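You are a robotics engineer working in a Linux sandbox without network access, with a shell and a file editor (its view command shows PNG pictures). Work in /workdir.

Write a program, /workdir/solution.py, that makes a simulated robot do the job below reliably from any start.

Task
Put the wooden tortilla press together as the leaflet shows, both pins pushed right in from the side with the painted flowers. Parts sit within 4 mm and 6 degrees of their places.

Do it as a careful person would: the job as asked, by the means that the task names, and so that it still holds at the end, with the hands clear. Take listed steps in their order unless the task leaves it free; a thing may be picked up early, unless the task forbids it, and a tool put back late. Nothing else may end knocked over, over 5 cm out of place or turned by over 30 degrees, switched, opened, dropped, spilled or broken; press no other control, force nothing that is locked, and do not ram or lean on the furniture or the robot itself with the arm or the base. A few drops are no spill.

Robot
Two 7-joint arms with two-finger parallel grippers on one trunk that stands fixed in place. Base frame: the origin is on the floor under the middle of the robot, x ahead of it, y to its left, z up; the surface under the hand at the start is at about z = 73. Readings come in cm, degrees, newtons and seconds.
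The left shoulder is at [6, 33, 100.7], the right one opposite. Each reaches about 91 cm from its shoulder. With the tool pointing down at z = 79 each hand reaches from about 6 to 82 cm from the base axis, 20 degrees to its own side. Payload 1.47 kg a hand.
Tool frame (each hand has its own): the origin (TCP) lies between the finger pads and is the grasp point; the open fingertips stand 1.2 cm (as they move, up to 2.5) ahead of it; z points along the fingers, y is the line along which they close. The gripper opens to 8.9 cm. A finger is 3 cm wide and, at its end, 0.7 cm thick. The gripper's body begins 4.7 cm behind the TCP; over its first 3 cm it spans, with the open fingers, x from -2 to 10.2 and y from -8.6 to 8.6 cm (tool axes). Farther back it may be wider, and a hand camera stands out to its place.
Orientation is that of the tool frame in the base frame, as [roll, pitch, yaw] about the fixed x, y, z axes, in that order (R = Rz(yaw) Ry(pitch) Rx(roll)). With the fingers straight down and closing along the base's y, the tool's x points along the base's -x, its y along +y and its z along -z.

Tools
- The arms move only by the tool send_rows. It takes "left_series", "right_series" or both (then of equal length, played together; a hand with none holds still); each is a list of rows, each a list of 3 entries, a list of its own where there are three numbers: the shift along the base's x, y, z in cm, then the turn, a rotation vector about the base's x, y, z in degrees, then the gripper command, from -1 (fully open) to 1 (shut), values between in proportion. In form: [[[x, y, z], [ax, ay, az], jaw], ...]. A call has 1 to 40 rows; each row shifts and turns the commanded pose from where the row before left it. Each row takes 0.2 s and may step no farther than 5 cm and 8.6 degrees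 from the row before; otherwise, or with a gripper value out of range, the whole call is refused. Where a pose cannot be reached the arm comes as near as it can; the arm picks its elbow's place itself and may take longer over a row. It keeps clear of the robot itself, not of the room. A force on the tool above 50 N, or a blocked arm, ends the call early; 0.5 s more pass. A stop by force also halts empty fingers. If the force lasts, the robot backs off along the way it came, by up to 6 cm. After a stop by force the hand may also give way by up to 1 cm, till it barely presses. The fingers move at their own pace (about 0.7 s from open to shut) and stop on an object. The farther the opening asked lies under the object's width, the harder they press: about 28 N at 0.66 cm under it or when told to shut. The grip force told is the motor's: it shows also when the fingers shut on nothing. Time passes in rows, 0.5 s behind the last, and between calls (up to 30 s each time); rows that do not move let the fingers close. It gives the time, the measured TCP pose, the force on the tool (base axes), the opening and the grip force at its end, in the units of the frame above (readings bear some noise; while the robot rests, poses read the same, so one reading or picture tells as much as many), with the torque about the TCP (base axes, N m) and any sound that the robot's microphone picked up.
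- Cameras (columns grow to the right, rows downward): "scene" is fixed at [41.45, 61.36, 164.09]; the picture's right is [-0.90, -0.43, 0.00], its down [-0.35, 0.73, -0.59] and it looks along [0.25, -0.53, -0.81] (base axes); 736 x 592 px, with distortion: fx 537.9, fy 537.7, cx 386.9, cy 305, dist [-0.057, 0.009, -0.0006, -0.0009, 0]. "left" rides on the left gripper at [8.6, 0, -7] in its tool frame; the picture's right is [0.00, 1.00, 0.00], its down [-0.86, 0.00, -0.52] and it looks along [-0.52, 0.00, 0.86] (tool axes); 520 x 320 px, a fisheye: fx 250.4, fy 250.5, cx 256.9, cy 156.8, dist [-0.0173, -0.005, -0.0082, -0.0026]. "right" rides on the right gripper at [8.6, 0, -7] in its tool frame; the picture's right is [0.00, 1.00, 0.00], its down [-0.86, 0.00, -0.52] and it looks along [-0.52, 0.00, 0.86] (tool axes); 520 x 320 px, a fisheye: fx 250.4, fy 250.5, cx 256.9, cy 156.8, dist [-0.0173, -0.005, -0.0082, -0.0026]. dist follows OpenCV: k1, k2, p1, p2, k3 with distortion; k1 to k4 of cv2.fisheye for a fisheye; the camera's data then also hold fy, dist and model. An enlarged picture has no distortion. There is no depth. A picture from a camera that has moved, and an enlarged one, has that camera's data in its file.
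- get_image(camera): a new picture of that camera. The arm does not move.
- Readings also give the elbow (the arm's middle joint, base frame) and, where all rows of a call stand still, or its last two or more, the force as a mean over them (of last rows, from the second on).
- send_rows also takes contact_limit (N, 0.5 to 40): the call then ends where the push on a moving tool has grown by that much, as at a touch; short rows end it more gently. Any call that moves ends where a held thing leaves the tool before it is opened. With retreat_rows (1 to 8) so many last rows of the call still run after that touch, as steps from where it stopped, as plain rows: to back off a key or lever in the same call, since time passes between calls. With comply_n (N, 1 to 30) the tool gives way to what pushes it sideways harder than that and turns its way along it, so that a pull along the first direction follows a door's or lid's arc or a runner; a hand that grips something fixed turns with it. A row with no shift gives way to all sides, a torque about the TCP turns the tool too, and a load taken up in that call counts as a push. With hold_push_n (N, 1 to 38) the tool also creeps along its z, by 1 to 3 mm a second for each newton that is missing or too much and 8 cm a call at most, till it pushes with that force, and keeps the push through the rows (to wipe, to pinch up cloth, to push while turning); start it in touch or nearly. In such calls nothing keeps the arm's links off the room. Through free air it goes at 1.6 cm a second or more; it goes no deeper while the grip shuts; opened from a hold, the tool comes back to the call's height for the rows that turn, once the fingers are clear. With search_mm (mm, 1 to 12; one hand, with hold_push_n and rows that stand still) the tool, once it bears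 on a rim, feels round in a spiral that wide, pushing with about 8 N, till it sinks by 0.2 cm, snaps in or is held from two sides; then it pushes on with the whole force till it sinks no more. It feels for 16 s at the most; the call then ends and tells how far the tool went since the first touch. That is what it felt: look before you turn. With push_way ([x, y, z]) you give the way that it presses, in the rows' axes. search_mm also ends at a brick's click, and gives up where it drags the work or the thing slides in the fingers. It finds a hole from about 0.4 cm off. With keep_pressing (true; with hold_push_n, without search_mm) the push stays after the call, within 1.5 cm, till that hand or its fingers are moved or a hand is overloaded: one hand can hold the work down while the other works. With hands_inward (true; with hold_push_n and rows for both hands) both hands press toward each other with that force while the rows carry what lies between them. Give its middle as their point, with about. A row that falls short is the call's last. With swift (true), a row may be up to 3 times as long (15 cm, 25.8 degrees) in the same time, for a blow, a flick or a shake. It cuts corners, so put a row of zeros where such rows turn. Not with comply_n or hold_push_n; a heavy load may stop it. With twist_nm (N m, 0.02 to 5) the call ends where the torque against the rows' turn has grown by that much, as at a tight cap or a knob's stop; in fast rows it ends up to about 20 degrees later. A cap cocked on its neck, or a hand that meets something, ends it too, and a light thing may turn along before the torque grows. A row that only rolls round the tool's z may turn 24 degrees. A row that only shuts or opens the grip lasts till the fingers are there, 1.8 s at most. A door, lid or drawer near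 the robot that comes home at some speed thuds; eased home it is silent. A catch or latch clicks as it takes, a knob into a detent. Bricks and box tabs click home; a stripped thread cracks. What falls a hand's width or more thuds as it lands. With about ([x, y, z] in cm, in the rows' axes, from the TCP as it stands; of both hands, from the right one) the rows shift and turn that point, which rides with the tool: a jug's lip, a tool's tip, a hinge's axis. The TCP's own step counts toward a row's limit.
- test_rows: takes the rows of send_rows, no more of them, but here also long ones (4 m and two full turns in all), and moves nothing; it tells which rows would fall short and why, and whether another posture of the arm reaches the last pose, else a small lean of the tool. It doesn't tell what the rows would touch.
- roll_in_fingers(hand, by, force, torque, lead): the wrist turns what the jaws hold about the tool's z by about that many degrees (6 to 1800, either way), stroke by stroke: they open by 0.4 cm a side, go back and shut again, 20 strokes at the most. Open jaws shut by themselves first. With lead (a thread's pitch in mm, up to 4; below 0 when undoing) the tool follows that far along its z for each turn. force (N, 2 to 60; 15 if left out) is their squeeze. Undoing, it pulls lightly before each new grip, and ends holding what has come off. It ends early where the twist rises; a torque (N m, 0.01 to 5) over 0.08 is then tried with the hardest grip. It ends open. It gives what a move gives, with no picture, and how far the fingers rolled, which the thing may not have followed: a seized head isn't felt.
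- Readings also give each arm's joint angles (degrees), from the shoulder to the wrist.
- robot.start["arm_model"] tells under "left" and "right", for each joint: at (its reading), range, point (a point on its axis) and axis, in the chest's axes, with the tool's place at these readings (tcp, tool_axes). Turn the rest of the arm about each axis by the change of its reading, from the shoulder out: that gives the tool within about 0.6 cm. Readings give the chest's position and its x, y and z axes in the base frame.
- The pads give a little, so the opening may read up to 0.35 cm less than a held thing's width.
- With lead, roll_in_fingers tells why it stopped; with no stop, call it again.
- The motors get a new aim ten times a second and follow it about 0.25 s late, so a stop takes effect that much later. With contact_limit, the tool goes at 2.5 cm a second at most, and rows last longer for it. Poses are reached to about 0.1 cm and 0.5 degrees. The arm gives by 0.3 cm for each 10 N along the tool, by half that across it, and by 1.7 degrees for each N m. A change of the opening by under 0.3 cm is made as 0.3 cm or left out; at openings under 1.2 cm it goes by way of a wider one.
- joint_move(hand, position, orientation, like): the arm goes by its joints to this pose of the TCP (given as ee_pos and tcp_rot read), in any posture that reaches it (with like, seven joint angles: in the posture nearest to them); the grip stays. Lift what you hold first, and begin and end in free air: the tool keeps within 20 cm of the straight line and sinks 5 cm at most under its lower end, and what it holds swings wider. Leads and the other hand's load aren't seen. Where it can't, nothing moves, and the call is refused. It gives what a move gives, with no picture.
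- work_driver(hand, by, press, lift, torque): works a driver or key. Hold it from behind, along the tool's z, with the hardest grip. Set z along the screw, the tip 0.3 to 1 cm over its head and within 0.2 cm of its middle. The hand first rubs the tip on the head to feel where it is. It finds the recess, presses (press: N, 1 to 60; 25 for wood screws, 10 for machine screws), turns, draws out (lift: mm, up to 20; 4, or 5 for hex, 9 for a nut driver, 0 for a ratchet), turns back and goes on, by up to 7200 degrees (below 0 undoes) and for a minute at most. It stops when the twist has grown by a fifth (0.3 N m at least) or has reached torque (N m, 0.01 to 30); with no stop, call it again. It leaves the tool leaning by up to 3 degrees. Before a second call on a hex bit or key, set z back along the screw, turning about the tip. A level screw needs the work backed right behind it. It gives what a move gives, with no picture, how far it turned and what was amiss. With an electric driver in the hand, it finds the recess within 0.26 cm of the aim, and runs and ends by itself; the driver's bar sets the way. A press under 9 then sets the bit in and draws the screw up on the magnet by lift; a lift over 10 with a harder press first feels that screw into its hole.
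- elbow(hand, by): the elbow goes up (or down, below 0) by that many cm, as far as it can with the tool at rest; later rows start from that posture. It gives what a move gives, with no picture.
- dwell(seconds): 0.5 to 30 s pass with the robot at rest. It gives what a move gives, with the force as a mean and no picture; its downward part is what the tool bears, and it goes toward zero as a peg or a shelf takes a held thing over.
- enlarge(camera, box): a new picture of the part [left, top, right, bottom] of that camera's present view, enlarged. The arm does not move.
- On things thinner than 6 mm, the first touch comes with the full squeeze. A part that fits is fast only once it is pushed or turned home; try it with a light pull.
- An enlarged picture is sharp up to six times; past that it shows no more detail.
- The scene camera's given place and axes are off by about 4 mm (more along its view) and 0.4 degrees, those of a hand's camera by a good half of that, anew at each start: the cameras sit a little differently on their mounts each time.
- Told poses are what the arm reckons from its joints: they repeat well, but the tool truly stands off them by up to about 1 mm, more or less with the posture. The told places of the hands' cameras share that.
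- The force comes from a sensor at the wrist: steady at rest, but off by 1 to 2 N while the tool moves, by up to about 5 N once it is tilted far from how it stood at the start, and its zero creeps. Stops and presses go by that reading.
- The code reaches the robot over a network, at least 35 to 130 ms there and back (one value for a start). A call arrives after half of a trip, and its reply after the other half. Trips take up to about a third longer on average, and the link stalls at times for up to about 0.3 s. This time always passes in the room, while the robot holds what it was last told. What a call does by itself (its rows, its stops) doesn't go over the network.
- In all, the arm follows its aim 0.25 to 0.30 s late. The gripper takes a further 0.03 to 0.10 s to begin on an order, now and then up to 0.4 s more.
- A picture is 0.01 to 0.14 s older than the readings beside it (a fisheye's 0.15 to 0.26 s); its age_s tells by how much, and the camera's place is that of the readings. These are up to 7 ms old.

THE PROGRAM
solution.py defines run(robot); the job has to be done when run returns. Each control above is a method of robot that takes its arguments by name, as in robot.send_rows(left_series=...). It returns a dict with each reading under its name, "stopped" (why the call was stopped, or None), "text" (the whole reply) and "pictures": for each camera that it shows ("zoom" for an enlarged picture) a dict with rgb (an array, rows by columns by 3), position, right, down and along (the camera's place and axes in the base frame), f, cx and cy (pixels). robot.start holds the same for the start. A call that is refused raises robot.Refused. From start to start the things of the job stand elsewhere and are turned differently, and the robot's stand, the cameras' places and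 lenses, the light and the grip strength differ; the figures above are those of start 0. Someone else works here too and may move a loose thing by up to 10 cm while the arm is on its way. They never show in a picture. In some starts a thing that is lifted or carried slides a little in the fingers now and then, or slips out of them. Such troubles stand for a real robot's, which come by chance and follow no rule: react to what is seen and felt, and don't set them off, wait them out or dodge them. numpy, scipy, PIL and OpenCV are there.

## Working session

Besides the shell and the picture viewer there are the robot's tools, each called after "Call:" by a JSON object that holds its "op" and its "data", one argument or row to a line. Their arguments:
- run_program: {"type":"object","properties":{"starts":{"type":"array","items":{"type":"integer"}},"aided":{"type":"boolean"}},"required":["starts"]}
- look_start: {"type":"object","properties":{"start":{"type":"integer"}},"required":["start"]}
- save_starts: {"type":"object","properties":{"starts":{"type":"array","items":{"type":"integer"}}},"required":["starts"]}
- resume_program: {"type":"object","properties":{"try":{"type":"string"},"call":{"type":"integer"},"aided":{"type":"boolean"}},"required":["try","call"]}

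Start 0 reads:
time: 0.0
left_ee_pos: [36.13, 15.05, 109.72]
left_tcp_rot: [179.9, -0.1, -180.0]
left_ft_force: [0.0, 0.0, 0.0]
left_moment: [0.0, 0.0, 0.0]
left_gripper_width: 8.88
left_grip_force: 0.1
left_joint angles: [61.1, -26.9, -22.9, 118.9, -10.2, 86.4, -138.8]
left_elbow: [3.49, 41.81, 129.01]
right_ee_pos: [41.44, -20.61, 106.73]
right_tcp_rot: [-179.9, 0.0, 180.0]
right_ft_force: [0.0, 0.0, 0.0]
right_moment: [0.0, 0.0, 0.0]
right_gripper_width: 8.88
right_grip_force: 0.0
right_joint angles: [79.8, -32.4, -45.9, 119.5, -22.8, 84.9, -139.0]
right_elbow: [7.5, -46.11, 127.39]
chest position: [0.0, 0.01, 100.71]
chest axes: [[1.0, -0.0002, 0.0], [0.0002, 1.0, 0.0], [0.0, 0.0, 1.0]]
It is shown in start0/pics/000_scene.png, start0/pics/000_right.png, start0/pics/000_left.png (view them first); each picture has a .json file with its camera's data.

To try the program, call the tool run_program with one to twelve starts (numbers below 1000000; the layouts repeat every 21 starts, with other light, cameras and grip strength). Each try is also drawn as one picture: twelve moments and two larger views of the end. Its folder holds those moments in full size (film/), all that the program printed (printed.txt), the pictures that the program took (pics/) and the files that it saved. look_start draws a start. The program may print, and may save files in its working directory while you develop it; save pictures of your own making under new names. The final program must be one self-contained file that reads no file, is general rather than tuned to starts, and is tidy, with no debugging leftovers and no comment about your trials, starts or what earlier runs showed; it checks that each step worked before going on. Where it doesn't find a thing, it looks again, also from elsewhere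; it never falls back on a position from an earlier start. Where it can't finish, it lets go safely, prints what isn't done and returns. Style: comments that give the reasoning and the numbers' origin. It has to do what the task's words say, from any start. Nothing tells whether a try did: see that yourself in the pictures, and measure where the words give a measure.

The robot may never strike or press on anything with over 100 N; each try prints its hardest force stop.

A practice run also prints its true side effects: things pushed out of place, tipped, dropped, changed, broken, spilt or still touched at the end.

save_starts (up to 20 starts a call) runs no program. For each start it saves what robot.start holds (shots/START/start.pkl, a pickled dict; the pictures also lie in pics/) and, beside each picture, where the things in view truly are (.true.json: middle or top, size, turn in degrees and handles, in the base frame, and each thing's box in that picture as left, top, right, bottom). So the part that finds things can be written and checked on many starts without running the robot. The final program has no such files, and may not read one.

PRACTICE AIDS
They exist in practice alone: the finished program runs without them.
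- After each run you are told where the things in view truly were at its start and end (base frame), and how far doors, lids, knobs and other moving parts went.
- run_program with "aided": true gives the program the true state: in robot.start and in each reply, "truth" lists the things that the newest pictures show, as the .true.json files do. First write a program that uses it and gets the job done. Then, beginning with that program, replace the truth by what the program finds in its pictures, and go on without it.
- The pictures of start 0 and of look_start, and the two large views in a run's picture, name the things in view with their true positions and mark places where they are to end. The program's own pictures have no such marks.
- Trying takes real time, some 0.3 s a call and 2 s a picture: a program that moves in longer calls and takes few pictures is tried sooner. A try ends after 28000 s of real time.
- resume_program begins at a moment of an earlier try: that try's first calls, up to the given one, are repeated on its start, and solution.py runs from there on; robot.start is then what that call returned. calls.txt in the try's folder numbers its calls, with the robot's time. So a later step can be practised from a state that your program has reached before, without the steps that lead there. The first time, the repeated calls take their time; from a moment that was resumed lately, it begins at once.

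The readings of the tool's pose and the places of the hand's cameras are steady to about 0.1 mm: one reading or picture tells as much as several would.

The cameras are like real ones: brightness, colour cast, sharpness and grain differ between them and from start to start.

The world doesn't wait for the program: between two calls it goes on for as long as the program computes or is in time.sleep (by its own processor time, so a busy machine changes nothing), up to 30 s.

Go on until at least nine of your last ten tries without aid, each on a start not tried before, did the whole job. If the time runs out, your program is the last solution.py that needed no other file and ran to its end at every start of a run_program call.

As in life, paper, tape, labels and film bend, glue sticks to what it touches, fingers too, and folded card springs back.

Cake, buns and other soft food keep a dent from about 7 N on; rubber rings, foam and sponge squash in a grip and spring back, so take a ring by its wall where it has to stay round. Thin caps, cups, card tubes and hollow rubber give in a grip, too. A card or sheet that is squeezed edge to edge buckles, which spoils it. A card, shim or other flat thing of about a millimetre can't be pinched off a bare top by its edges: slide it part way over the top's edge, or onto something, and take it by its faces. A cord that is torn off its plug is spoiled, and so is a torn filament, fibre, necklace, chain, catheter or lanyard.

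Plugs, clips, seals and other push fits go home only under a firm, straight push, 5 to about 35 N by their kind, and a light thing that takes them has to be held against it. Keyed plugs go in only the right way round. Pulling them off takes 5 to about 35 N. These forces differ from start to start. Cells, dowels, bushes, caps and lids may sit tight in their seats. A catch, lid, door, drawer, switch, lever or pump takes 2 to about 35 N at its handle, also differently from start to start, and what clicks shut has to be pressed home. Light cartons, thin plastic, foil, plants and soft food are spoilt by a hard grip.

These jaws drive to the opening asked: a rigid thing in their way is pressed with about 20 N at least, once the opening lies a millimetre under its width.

```bash
cd /workdir; ls -laR . | head -50; cat start0/pics/*.json; nproc; free -g; python3 -c "import cv2, scipy, numpy; print(cv2.__version__, scipy.__version__, numpy.__version__)"
```

```text
.:
total 16
drwxr-xr-x  4 agent agent 4096 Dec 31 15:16 .
drwxr-xr-x 22 root  root  4096 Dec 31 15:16 ..
drwxr-xr-x  2 agent agent 4096 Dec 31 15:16 pics
drwxr-xr-x  3 agent agent 4096 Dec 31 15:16 start0

./pics:
total 8
drwxr-xr-x 2 agent agent 4096 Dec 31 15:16 .
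drwxr-xr-x 4 agent agent 4096 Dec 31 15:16 ..

./start0:
total 12
drwxr-xr-x 3 agent agent 4096 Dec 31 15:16 .
drwxr-xr-x 4 agent agent 4096 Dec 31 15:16 ..
drwxr-xr-x 2 agent agent 4096 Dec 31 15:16 pics

./start0/pics:
total 1164
drwxr-xr-x 2 agent agent   4096 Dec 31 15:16 .
drwxr-xr-x 3 agent agent   4096 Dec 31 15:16 ..
-rw-r--r-- 1 agent agent    270 Jan  1  1970 000_left.json
-rw-r--r-- 1 agent agent 229879 Jan  1  1970 000_left.png
-rw-r--r-- 1 agent agent    272 Jan  1  1970 000_right.json
-rw-r--r-- 1 agent agent 242866 Jan  1  1970 000_right.png
-rw-r--r-- 1 agent agent    274 Jan  1  1970 000_scene.json
-rw-r--r-- 1 agent agent 691420 Jan  1  1970 000_scene.png
{"position": [27.45, 15.06, 116.67], "right": [0.0009, 1.0, -0.0], "down": [0.8569, -0.0007, 0.5155], "along": [0.5155, -0.0005, -0.8569], "f": 250.4, "cx": 256.9, "cy": 156.8, "fy": 250.5, "dist": [-0.0173, -0.005, -0.0082, -0.0026], "model": "fisheye", "age_s": 0.206}{"position": [32.98, -20.57, 113.79], "right": [0.0003, 1.0, -0.0025], "down": [0.8563, 0.001, 0.5166], "along": [0.5166, -0.0023, -0.8563], "f": 250.4, "cx": 256.9, "cy": 156.8, "fy": 250.5, "dist": [-0.0173, -0.005, -0.0082, -0.0026], "model": "fisheye", "age_s": 0.187}{"position": [41.45, 61.36, 164.09], "right": [-0.9023, -0.4311, 0.0], "down": [-0.3491, 0.7306, -0.5868], "along": [0.253, -0.5295, -0.8097], "f": 537.9, "cx": 386.9, "cy": 305.0, "fy": 537.7, "dist": [-0.057, 0.009, -0.0006, -0.0009, 0], "model": "radial", "age_s": 0.031}2
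               total        used        free      shared  buff/cache   available
Mem:               3           0           3           0           0           3
Swap:              0           0           0
4.12.0 1.16.1 2.3.5
```

View /workdir/start0/pics/000_scene.png

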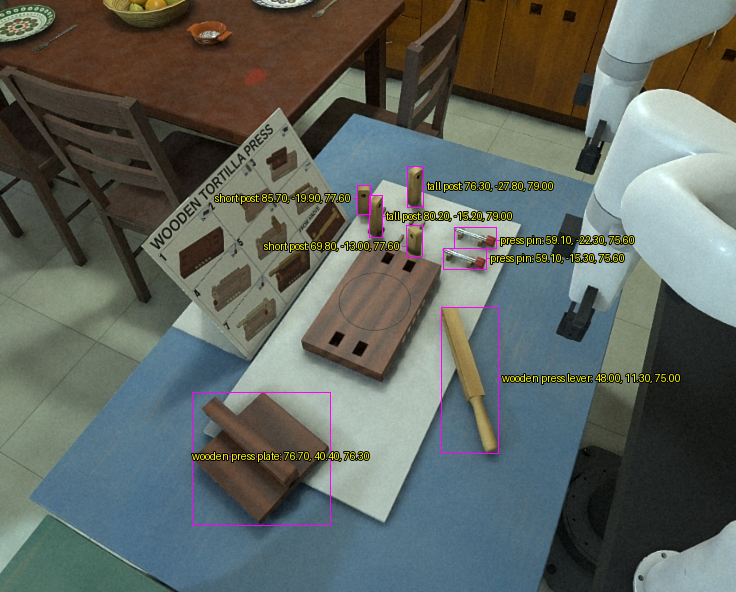

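View /workdir/start0/pics/000_right.png

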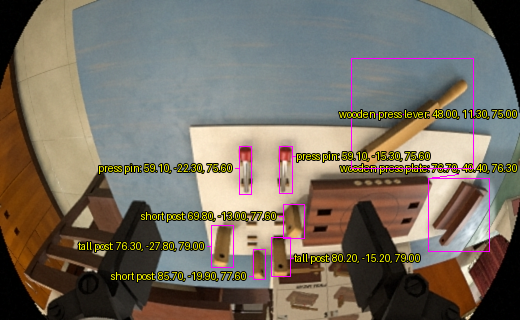

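View /workdir/start0/pics/000_left.png

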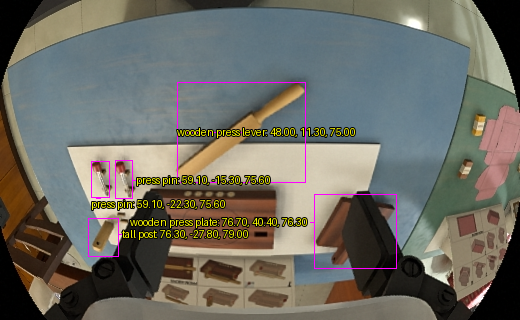

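Call:
{"op": "save_starts", "data": {
  "starts": [0,1,2,3,4,5,6,7,8,9,10,11,12,13,14,15,16,17,18,19]
}}

```text
shots/0: start.pkl, pics/000_scene.true.json, pics/000_right.true.json, pics/000_left.true.json
shots/1: start.pkl, pics/000_scene.true.json, pics/000_right.true.json, pics/000_left.true.json
shots/2: start.pkl, pics/000_scene.true.json, pics/000_right.true.json, pics/000_left.true.json
shots/3: start.pkl, pics/000_scene.true.json, pics/000_right.true.json, pics/000_left.true.json
shots/4: start.pkl, pics/000_scene.true.json, pics/000_right.true.json, pics/000_left.true.json
shots/5: start.pkl, pics/000_scene.true.json, pics/000_right.true.json, pics/000_left.true.json
shots/6: start.pkl, pics/000_scene.true.json, pics/000_right.true.json, pics/000_left.true.json
shots/7: start.pkl, pics/000_scene.true.json, pics/000_right.true.json, pics/000_left.true.json
shots/8: start.pkl, pics/000_scene.true.json, pics/000_right.true.json, pics/000_left.true.json
shots/9: start.pkl, pics/000_scene.true.json, pics/000_right.true.json, pics/000_left.true.json
shots/10: start.pkl, pics/000_scene.true.json, pics/000_right.true.json, pics/000_left.true.json
shots/11: start.pkl, pics/000_scene.true.json, pics/000_right.true.json, pics/000_left.true.json
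shots/12: start.pkl, pics/000_scene.true.json, pics/000_right.true.json, pics/000_left.true.json
shots/13: start.pkl, pics/000_scene.true.json, pics/000_right.true.json, pics/000_left.true.json
shots/14: start.pkl, pics/000_scene.true.json, pics/000_right.true.json, pics/000_left.true.json
shots/15: start.pkl, pics/000_scene.true.json, pics/000_right.true.json, pics/000_left.true.json
shots/16: start.pkl, pics/000_scene.true.json, pics/000_right.true.json, pics/000_left.true.json
shots/17: start.pkl, pics/000_scene.true.json, pics/000_right.true.json, pics/000_left.true.json
shots/18: start.pkl, pics/000_scene.true.json, pics/000_right.true.json, pics/000_left.true.json
shots/19: start.pkl, pics/000_scene.true.json, pics/000_right.true.json, pics/000_left.true.json
```

```bash
cd /workdir; cat > solution.py <<'EOF'
import numpy as np, cv2
def run(robot):
    print({k:(v if k not in ('pictures','text') else '...') for k,v in robot.start.items()})
    print(robot.start['text'])
    print([m for m in dir(robot) if not m.startswith('__')])
    for i,box in enumerate([[130,100,360,370],[150,200,260,300],[200,150,310,250],[240,110,350,220],[190,240,300,350],[240,190,350,300],[340,155,450,265],[420,200,520,290],[290,240,450,390],[180,380,340,530],[400,295,540,460]]):
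        r=robot.enlarge(camera='scene',box=box)
        print(r['text'])
        p=r['pictures']
        for k in p: print(k,{a:(b if a!='rgb' else b.shape) for a,b in p[k].items()})
EOF
```

```text
(no output)
```

Call:
{"op": "run_program", "data": {
  "starts": [0],
  "aided": true
}}

```text
start 0: the program ran to its end; ended at 1 s after 11 calls; force stops 0; side effects: none; picture: runs/002_start0/film.png
truly, at the start (base frame, cm): short post middle [69.8, -13.0, 77.6], turned 150.0 degrees; short post middle [85.7, -19.9, 77.6], turned 28.0 degrees; tall post middle [76.3, -27.8, 79.0], turned 68.0 degrees; tall post middle [80.2, -15.2, 79.0], turned -90.0 degrees; wooden press plate middle [76.7, 40.4, 76.3], turned 166.0 degrees; wooden press lever middle [48.0, 11.3, 75.0], turned -53.0 degrees; press pin middle [59.1, -15.3, 75.6], turned -90.0 degrees; press pin middle [59.1, -22.3, 75.6], turned -90.0 degrees
truly, at the end (base frame, cm): short post middle [69.8, -13.0, 77.6], turned 150.0 degrees; short post middle [85.7, -19.9, 77.6], turned 28.0 degrees; tall post middle [76.3, -27.8, 79.0], turned 68.0 degrees; tall post middle [80.2, -15.2, 79.0], turned -90.0 degrees; wooden press plate middle [76.7, 40.4, 76.3], turned 166.0 degrees; wooden press lever middle [48.0, 11.3, 75.0], turned -53.0 degrees; press pin middle [59.1, -15.3, 75.6], turned -90.0 degrees; press pin middle [59.1, -22.3, 75.6], turned -90.0 degrees
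e_s': 0.044, 'rgb': (589, 736, 3)}
5.26 times; it has an f, cx and cy of its own
zoom {'position': array([ 41.45,  61.36, 164.09]), 'right': array([-0.9023, -0.4311,  0.    ]), 'down': array([-0.3491,  0.7306, -0.5868]), 'along': array([ 0.253 , -0.5295, -0.8097]), 'f': 2829.1, 'cx': 855.3, 'cy': 1036.5, 'age_s': 0.021, 'rgb': (589, 736, 3)}
5.31 times; it has an f, cx and cy of its own
zoom {'position': array([ 41.45,  61.36, 164.09]), 'right': array([-0.9023, -0.4311,  0.    ]), 'down': array([-0.3491,  0.7306, -0.5868]), 'along': array([ 0.253 , -0.5295, -0.8097]), 'f': 2856.2, 'cx': 1125.4, 'cy': 347.7, 'age_s': 0.022, 'rgb': (589, 736, 3)}
5.32 times; it has an f, cx and cy of its own
zoom {'position': array([ 41.45,  61.36, 164.09]), 'right': array([-0.9023, -0.4311,  0.    ]), 'down': array([-0.3491,  0.7306, -0.5868]), 'along': array([ 0.253 , -0.5295, -0.8097]), 'f': 2860.8, 'cx': 858.8, 'cy': 615.0, 'age_s': 0.022, 'rgb': (589, 736, 3)}
5.31 times; it has an f, cx and cy of its own
zoom {'position': array([ 41.45,  61.36, 164.09]), 'right': array([-0.9023, -0.4311,  0.    ]), 'down': array([-0.3491,  0.7306, -0.5868]), 'along': array([ 0.253 , -0.5295, -0.8097]), 'f': 2858.6, 'cx': 324.4, 'cy': 801.3, 'age_s': 0.022, 'rgb': (589, 736, 3)}
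6.50 times; it has an f, cx and cy of its own
zoom {'position': array([ 41.45,  61.36, 164.09]), 'right': array([-0.9023, -0.4311,  0.    ]), 'down': array([-0.3491,  0.7306, -0.5868]), 'along': array([ 0.253 , -0.5295, -0.8097]), 'f': 3495.0, 'cx': -174.6, 'cy': 686.5, 'age_s': 0.032, 'rgb': (589, 736, 3)}
3.91 times; it has an f, cx and cy of its own
zoom {'position': array([ 41.45,  61.36, 164.09]), 'right': array([-0.9023, -0.4311,  0.    ]), 'down': array([-0.3491,  0.7306, -0.5868]), 'along': array([ 0.253 , -0.5295, -0.8097]), 'f': 2105.2, 'cx': 434.2, 'cy': 254.8, 'age_s': 0.032, 'rgb': (589, 736, 3)}
3.82 times; it has an f, cx and cy of its own
zoom {'position': array([ 41.45,  61.36, 164.09]), 'right': array([-0.9023, -0.4311,  0.    ]), 'down': array([-0.3491,  0.7306, -0.5868]), 'along': array([ 0.253 , -0.5295, -0.8097]), 'f': 2054.5, 'cx': 859.7, 'cy': -287.1, 'age_s': 0.033, 'rgb': (589, 736, 3)}
3.53 times; it has an f, cx and cy of its own
zoom {'position': array([ 41.45,  61.36, 164.09]), 'right': array([-0.9023, -0.4311,  0.    ]), 'down': array([-0.3491,  0.7306, -0.5868]), 'along': array([ 0.253 , -0.5295, -0.8097]), 'f': 1899.6, 'cx': 71.5, 'cy': 35.2, 'age_s': 0.02, 'rgb': (589, 736, 3)}
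```

```bash
cd /workdir; ls -R runs | head -70; head -c 7000 runs/002_start0/printed.txt; cat shots/0/pics/000_scene.true.json
```

```text
runs:
002_start0

runs/002_start0:
calls.txt
film
film.png
pics
printed.txt
solution.py

runs/002_start0/film:
00_0s.png
01_0s.png
02_0s.png
03_0s.png
04_0s.png
05_0s.png
06_1s.png
07_1s.png
08_1s.png
09_1s.png
10_1s.png
11_1s.png

runs/002_start0/pics:
000_left.json
000_left.png
000_right.json
000_right.png
000_scene.json
000_scene.png
001_zoom.json
001_zoom.png
002_zoom.json
002_zoom.png
003_zoom.json
003_zoom.png
004_zoom.json
004_zoom.png
005_zoom.json
005_zoom.png
006_zoom.json
006_zoom.png
007_zoom.json
007_zoom.png
008_zoom.json
008_zoom.png
009_zoom.json
009_zoom.png
010_zoom.json
010_zoom.png
011_zoom.json
011_zoom.png
{'stopped': None, 'text': '...', 'time': 0.0, 'left_ee_pos': [36.13, 15.05, 109.72], 'left_tcp_rot': [179.9, -0.1, -180.0], 'left_ft_force': [0.0, 0.0, 0.0], 'left_moment': [0.0, 0.0, 0.0], 'left_gripper_width': 8.88, 'left_grip_force': 0.1, 'left_joint angles': [61.1, -26.9, -22.9, 118.9, -10.2, 86.4, -138.8], 'left_elbow': [3.49, 41.81, 129.01], 'right_ee_pos': [41.44, -20.61, 106.73], 'right_tcp_rot': [-179.9, 0.0, 180.0], 'right_ft_force': [0.0, 0.0, 0.0], 'right_moment': [0.0, 0.0, 0.0], 'right_gripper_width': 8.88, 'right_grip_force': 0.0, 'right_joint angles': [79.8, -32.4, -45.9, 119.5, -22.8, 84.9, -139.0], 'right_elbow': [7.5, -46.11, 127.39], 'chest position': [0.0, 0.01, 100.71], 'chest axes': [[1.0, -0.0002, 0.0], [0.0002, 1.0, 0.0], [0.0, 0.0, 1.0]], 'truth': [{'name': 'short post', 'centre': [69.8, -13.0, 77.6], 'size': [3.0, 1.8, 7.5], 'yaw': 150.0, 'tilt': 0, 'foot_top_z': [73.9, 81.4]}, {'name': 'short post', 'centre': [85.7, -19.9, 77.6], 'size': [3.0, 1.8, 7.5], 'yaw': 28.0, 'tilt': 0, 'foot_top_z':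 [73.9, 81.4]}, {'name': 'tall post', 'centre': [76.3, -27.8, 79.0], 'size': [3.0, 1.8, 10.2], 'yaw': 68.0, 'tilt': 0, 'foot_top_z': [73.9, 84.1]}, {'name': 'tall post', 'centre': [80.2, -15.2, 79.0], 'size': [3.0, 1.8, 10.2], 'yaw': -90.0, 'tilt': 0, 'foot_top_z': [73.9, 84.1]}, {'name': 'wooden press plate', 'centre': [76.7, 40.4, 76.3], 'size': [21.0, 16.4, 4.8], 'yaw': 166.0, 'tilt': 0, 'foot_top_z': [73.9, 78.7]}, {'name': 'wooden press lever', 'centre': [48.0, 11.3, 75.0], 'size': [29.7, 3.0, 2.6], 'yaw': -53.0, 'tilt': 5, 'foot_top_z': [72.7, 77.2]}, {'name': 'press pin', 'centre': [59.1, -15.3, 75.6], 'size': [2.3, 2.3, 9.8], 'yaw': -90.0, 'tilt': 90, 'foot_top_z': [74.2, 76.9]}, {'name': 'press pin', 'centre': [59.1, -22.3, 75.6], 'size': [2.3, 2.3, 9.8], 'yaw': -90.0, 'tilt': 90, 'foot_top_z': [74.2, 76.9]}], 'pictures': '...', 'arm_model': {'left': {'at': [61.14, -26.92, -22.88, 118.87, -10.17, 86.37, -138.81], 'range': [[-175.0, 175.0], [-116.0, 118.0], [-175.0, 175.0], [-3.0, 181.0], [-175.0, 175.0], [-95.0, 178.0], [-175.0, 175.0]], 'point': [[6.0, 33.0, 0.0], [6.0, 33.0, 0.0], [-0.4, 44.62, 26.13], [3.47, 41.83, 28.32], [30.46, 20.02, 33.69], [30.46, 20.02, 33.69], [36.17, 15.03, 23.98]], 'axis': [[0.0, 0.0, -1.0], [0.8758, 0.4827, 0.0], [0.2185, -0.3965, -0.8917], [0.6395, 0.7484, -0.1761], [-0.751, 0.6571, 0.0653], [0.6585, 0.7526, 0.0001], [0.0014, -0.0014, 1.0]], 'slides': [False, False, False, False, False, False, False], 'tcp': [36.15, 15.05, 9.0], 'tool_axes': [[-1.0, -0.0001, 0.0014], [-0.0001, 1.0, 0.0014], [-0.0014, 0.0014, -1.0]]}, 'right': {'at': [79.83, -32.39, -45.87, 119.45, -22.77, 84.87, -139.03], 'range': [[-175.0, 175.0], [-116.0, 118.0], [-175.0, 175.0], [-3.0, 181.0], [-175.0, 175.0], [-95.0, 178.0], [-175.0, 175.0]], 'point': [[6.0, -33.0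, 0.0], [6.0, -33.0, 0.0], [3.23, -48.45, 24.74], [7.48, -46.08, 26.7], [35.69, -25.56, 30.72], [35.69, -25.56, 30.72], [41.43, -20.59, 21.02]], 'axis': [[0.0, 0.0, 1.0], [-0.9843, 0.1765, 0.0], [-0.0946, -0.5273, 0.8444], [-0.5783, 0.7195, 0.3846], [0.7521, 0.6528, -0.0903], [-0.6556, 0.7551, -0.001], [-0.0001, -0.0014, -1.0]], 'slides': [False, False, False, False, False, False, False], 'tcp': [41.43, -20.61, 6.04], 'tool_axes': [[-1.0, 0.0, 0.0001], [0.0, 1.0, -0.0014], [-0.0001, -0.0014, -1.0]]}}}
time: 0.0
left_ee_pos: [36.13, 15.05, 109.72]
left_tcp_rot: [179.9, -0.1, -180.0]
left_ft_force: [0.0, 0.0, 0.0]
left_moment: [0.0, 0.0, 0.0]
left_gripper_width: 8.88
left_grip_force: 0.1
left_joint angles: [61.1, -26.9, -22.9, 118.9, -10.2, 86.4, -138.8]
left_elbow: [3.49, 41.81, 129.01]
right_ee_pos: [41.44, -20.61, 106.73]
right_tcp_rot: [-179.9, 0.0, 180.0]
right_ft_force: [0.0, 0.0, 0.0]
right_moment: [0.0, 0.0, 0.0]
right_gripper_width: 8.88
right_grip_force: 0.0
right_joint angles: [79.8, -32.4, -45.9, 119.5, -22.8, 84.9, -139.0]
right_elbow: [7.5, -46.11, 127.39]
chest position: [0.0, 0.01, 100.71]
chest axes: [[1.0, -0.0002, 0.0], [0.0002, 1.0, 0.0], [0.0, 0.0, 1.0]]
['Refused', '_answer', '_n', 'start']
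2.14 times; it has an f, cx and cy of its own
zoom {'position': array([ 41.45,  61.36, 164.09]), 'right': array([-0.9023, -0.4311,  0.    ]), 'down': array([-0.3491,  0.7306, -0.5868]), 'along': array([ 0.253 , -0.5295, -0.8097]), 'f': 1151.8, 'cx': 677.0, 'cy': 447.5, 'age_s': 0.044, 'rgb': (589, 736, 3)}
5.82 times; it has an f, cx and cy of its own
zoom {'position': array([ 41.45,  61.36, 164.09]), 'right': array([-0.9023, -0.4311,  0.    ]), 'down': array([-0.3491,  0.7306, -0.5868]), 'along': array([ 0.253 , -0.5295, -0.8097]), 'f': 3128.4, 'cx': 1434.9, 'cy': 617.5, 'age_s': 0.044, 'rgb': (589, 736, 3)}
5.80 times; it has an f, cx and cy of its own
zoom {'position': array([ 41.45,  61.36, 164.09]), 'right': array([-0.9023, -0.4311,  0.    ]), 'down': array([-0.3491,  0.7306, -0.5868]), 'along': array([ 0.253 , -0.5295, -0.8097]), 'f': 3117.5, 'cx': 1138.0, 'cy': 907.7, 'age_s': 0.044, 'rgb': (589, 736, 3)}
5.26 times; it has an f, cx and cy of its own
zoom {'position': array([ 41.45,  61.36, 164.09]), 'right': array([-0.9023, -0.4311,  0.    ]), 'down': array([-0.3491,  0.7306, -0.5868]), 'along': array([ 0.253 , -0.5295, -0.8097]), 'f': 2829.1, 'cx': 855.3, 'cy': 1036.5, 'age_s': 0.021, 'rgb': (589, 736, 3)}
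5.31 times; it has an f, cx and cy of its own
zoom {'position': array([ 41.45,  61.36, 164.09]), 'right': array([-0.9023, -0.4311,  0.    ]), 'down': array([-0.3491,  0.7306, -0.5868]), 'along': array([ 0.253 , -0.5295, -0.8097]), 'f': 2856.2, 'cx': 1125.4, 'cy': 347.7, 'age_s': 0.022, 'rgb': (589, 736, 3)}
5.32 times; it has an f, cx and cy of its own
zoom {'position': array([ 41.45,  61.36, 164.09]), 'right': array([-0.9023, -0.4311,  0.    ]), 'down': array([-0.3491,  0.7306, -0.5868]), 'along': array([ 0.253 , -0.5295, -0.8097]), 'f': 2860.8, 'cx': 858.8, 'cy': 615.0, 'age_s': 0.022, 'rgb': (589, 736, 3)}
5.31 times; it has an f, cx and cy of its own
zoom {'position': array([ 41.45,  61.36, 164.09]), 'right': array([-0.9023, -0.4311,  0.    ]), 'down': array([-0.3491,  0.7306, -0.5868]), 'along': array([ 0.253 , -0.5295, -0.8097]), 'f': 2858.6, 'cx': 324.4, 'cy': 801.3, 'age_s': 0.022, 'rgb': (589, 736, 3)}
6.50 times; it has an f, cx and cy of its own
zoom {'position': array([ 41.45,  61.36, 164.09]), 'right': array([-0.9023, -0.4311,  0.    ]), 'down': array([-0.3491,  0.7306, -0.5868]), 'along': array([ 0.253 , -0.5295, -0.8097]), 'f': 3495.0, 'cx': -174.6, 'cy': 686.5, 'age_s': 0.032, 'rgb': (589, 736, 3)}
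3.91 times; it has an f, cx and cy of its own
zoom {'position': array([ 41.45,  61.36, 164.09]), 'right': array([-0.9023, -0.4311,  0.    ]), 'down': array([-0.3491,  0.7306, -0.5868]), 'along': array([ 0.253 , -0.5295, -0.8097]), 'f': 2105.2, 'cx': 434.2, 'cy': 254.8, 'age_s': 0.032, 'rgb': (589, 736, 3)}
3.82 times; it has an f, cx and cy of its own
zoom {'position': array([ 41.45,  61.36, 164.09]), 'right': array([-0.9023, -0.4311,  0.    ]), 'down': arra{"time_s": 0.0, "things": [{"name": "short post", "centre": [69.8, -13.0, 77.6], "size": [3.0, 1.8, 7.5], "yaw": 150.0, "tilt": 0, "foot_top_z": [73.9, 81.4], "box": [406, 225, 422, 256]}, {"name": "short post", "centre": [85.7, -19.9, 77.6], "size": [3.0, 1.8, 7.5], "yaw": 28.0, "tilt": 0, "foot_top_z": [73.9, 81.4], "box": [357, 185, 370, 214]}, {"name": "tall post", "centre": [76.3, -27.8, 79.0], "size": [3.0, 1.8, 10.2], "yaw": 68.0, "tilt": 0, "foot_top_z": [73.9, 84.1], "box": [407, 166, 423, 207]}, {"name": "tall post", "centre": [80.2, -15.2, 79.0], "size": [3.0, 1.8, 10.2], "yaw": -90.0, "tilt": 0, "foot_top_z": [73.9, 84.1], "box": [369, 195, 382, 237]}, {"name": "wooden press plate", "centre": [76.7, 40.4, 76.3], "size": [21.0, 16.4, 4.8], "yaw": 166.0, "tilt": 0, "foot_top_z": [73.9, 78.7], "box": [192, 392, 330, 525]}, {"name": "wooden press lever", "centre": [48.0, 11.3, 75.0], "size": [29.7, 3.0, 2.6], "yaw": -53.0, "tilt": 5, "foot_top_z": [72.7, 77.2], "box": [441, 307, 498, 453]}, {"name": "press pin", "centre": [59.1, -15.3, 75.6], "size": [2.3, 2.3, 9.8], "yaw": -90.0, "tilt": 90, "foot_top_z": [74.2, 76.9], "box": [443, 248, 486, 269]}, {"name": "press pin", "centre": [59.1, -22.3, 75.6], "size": [2.3, 2.3, 9.8], "yaw": -90.0, "tilt": 90, "foot_top_z": [74.2, 76.9], "box": [454, 227, 496, 248]}]}
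```

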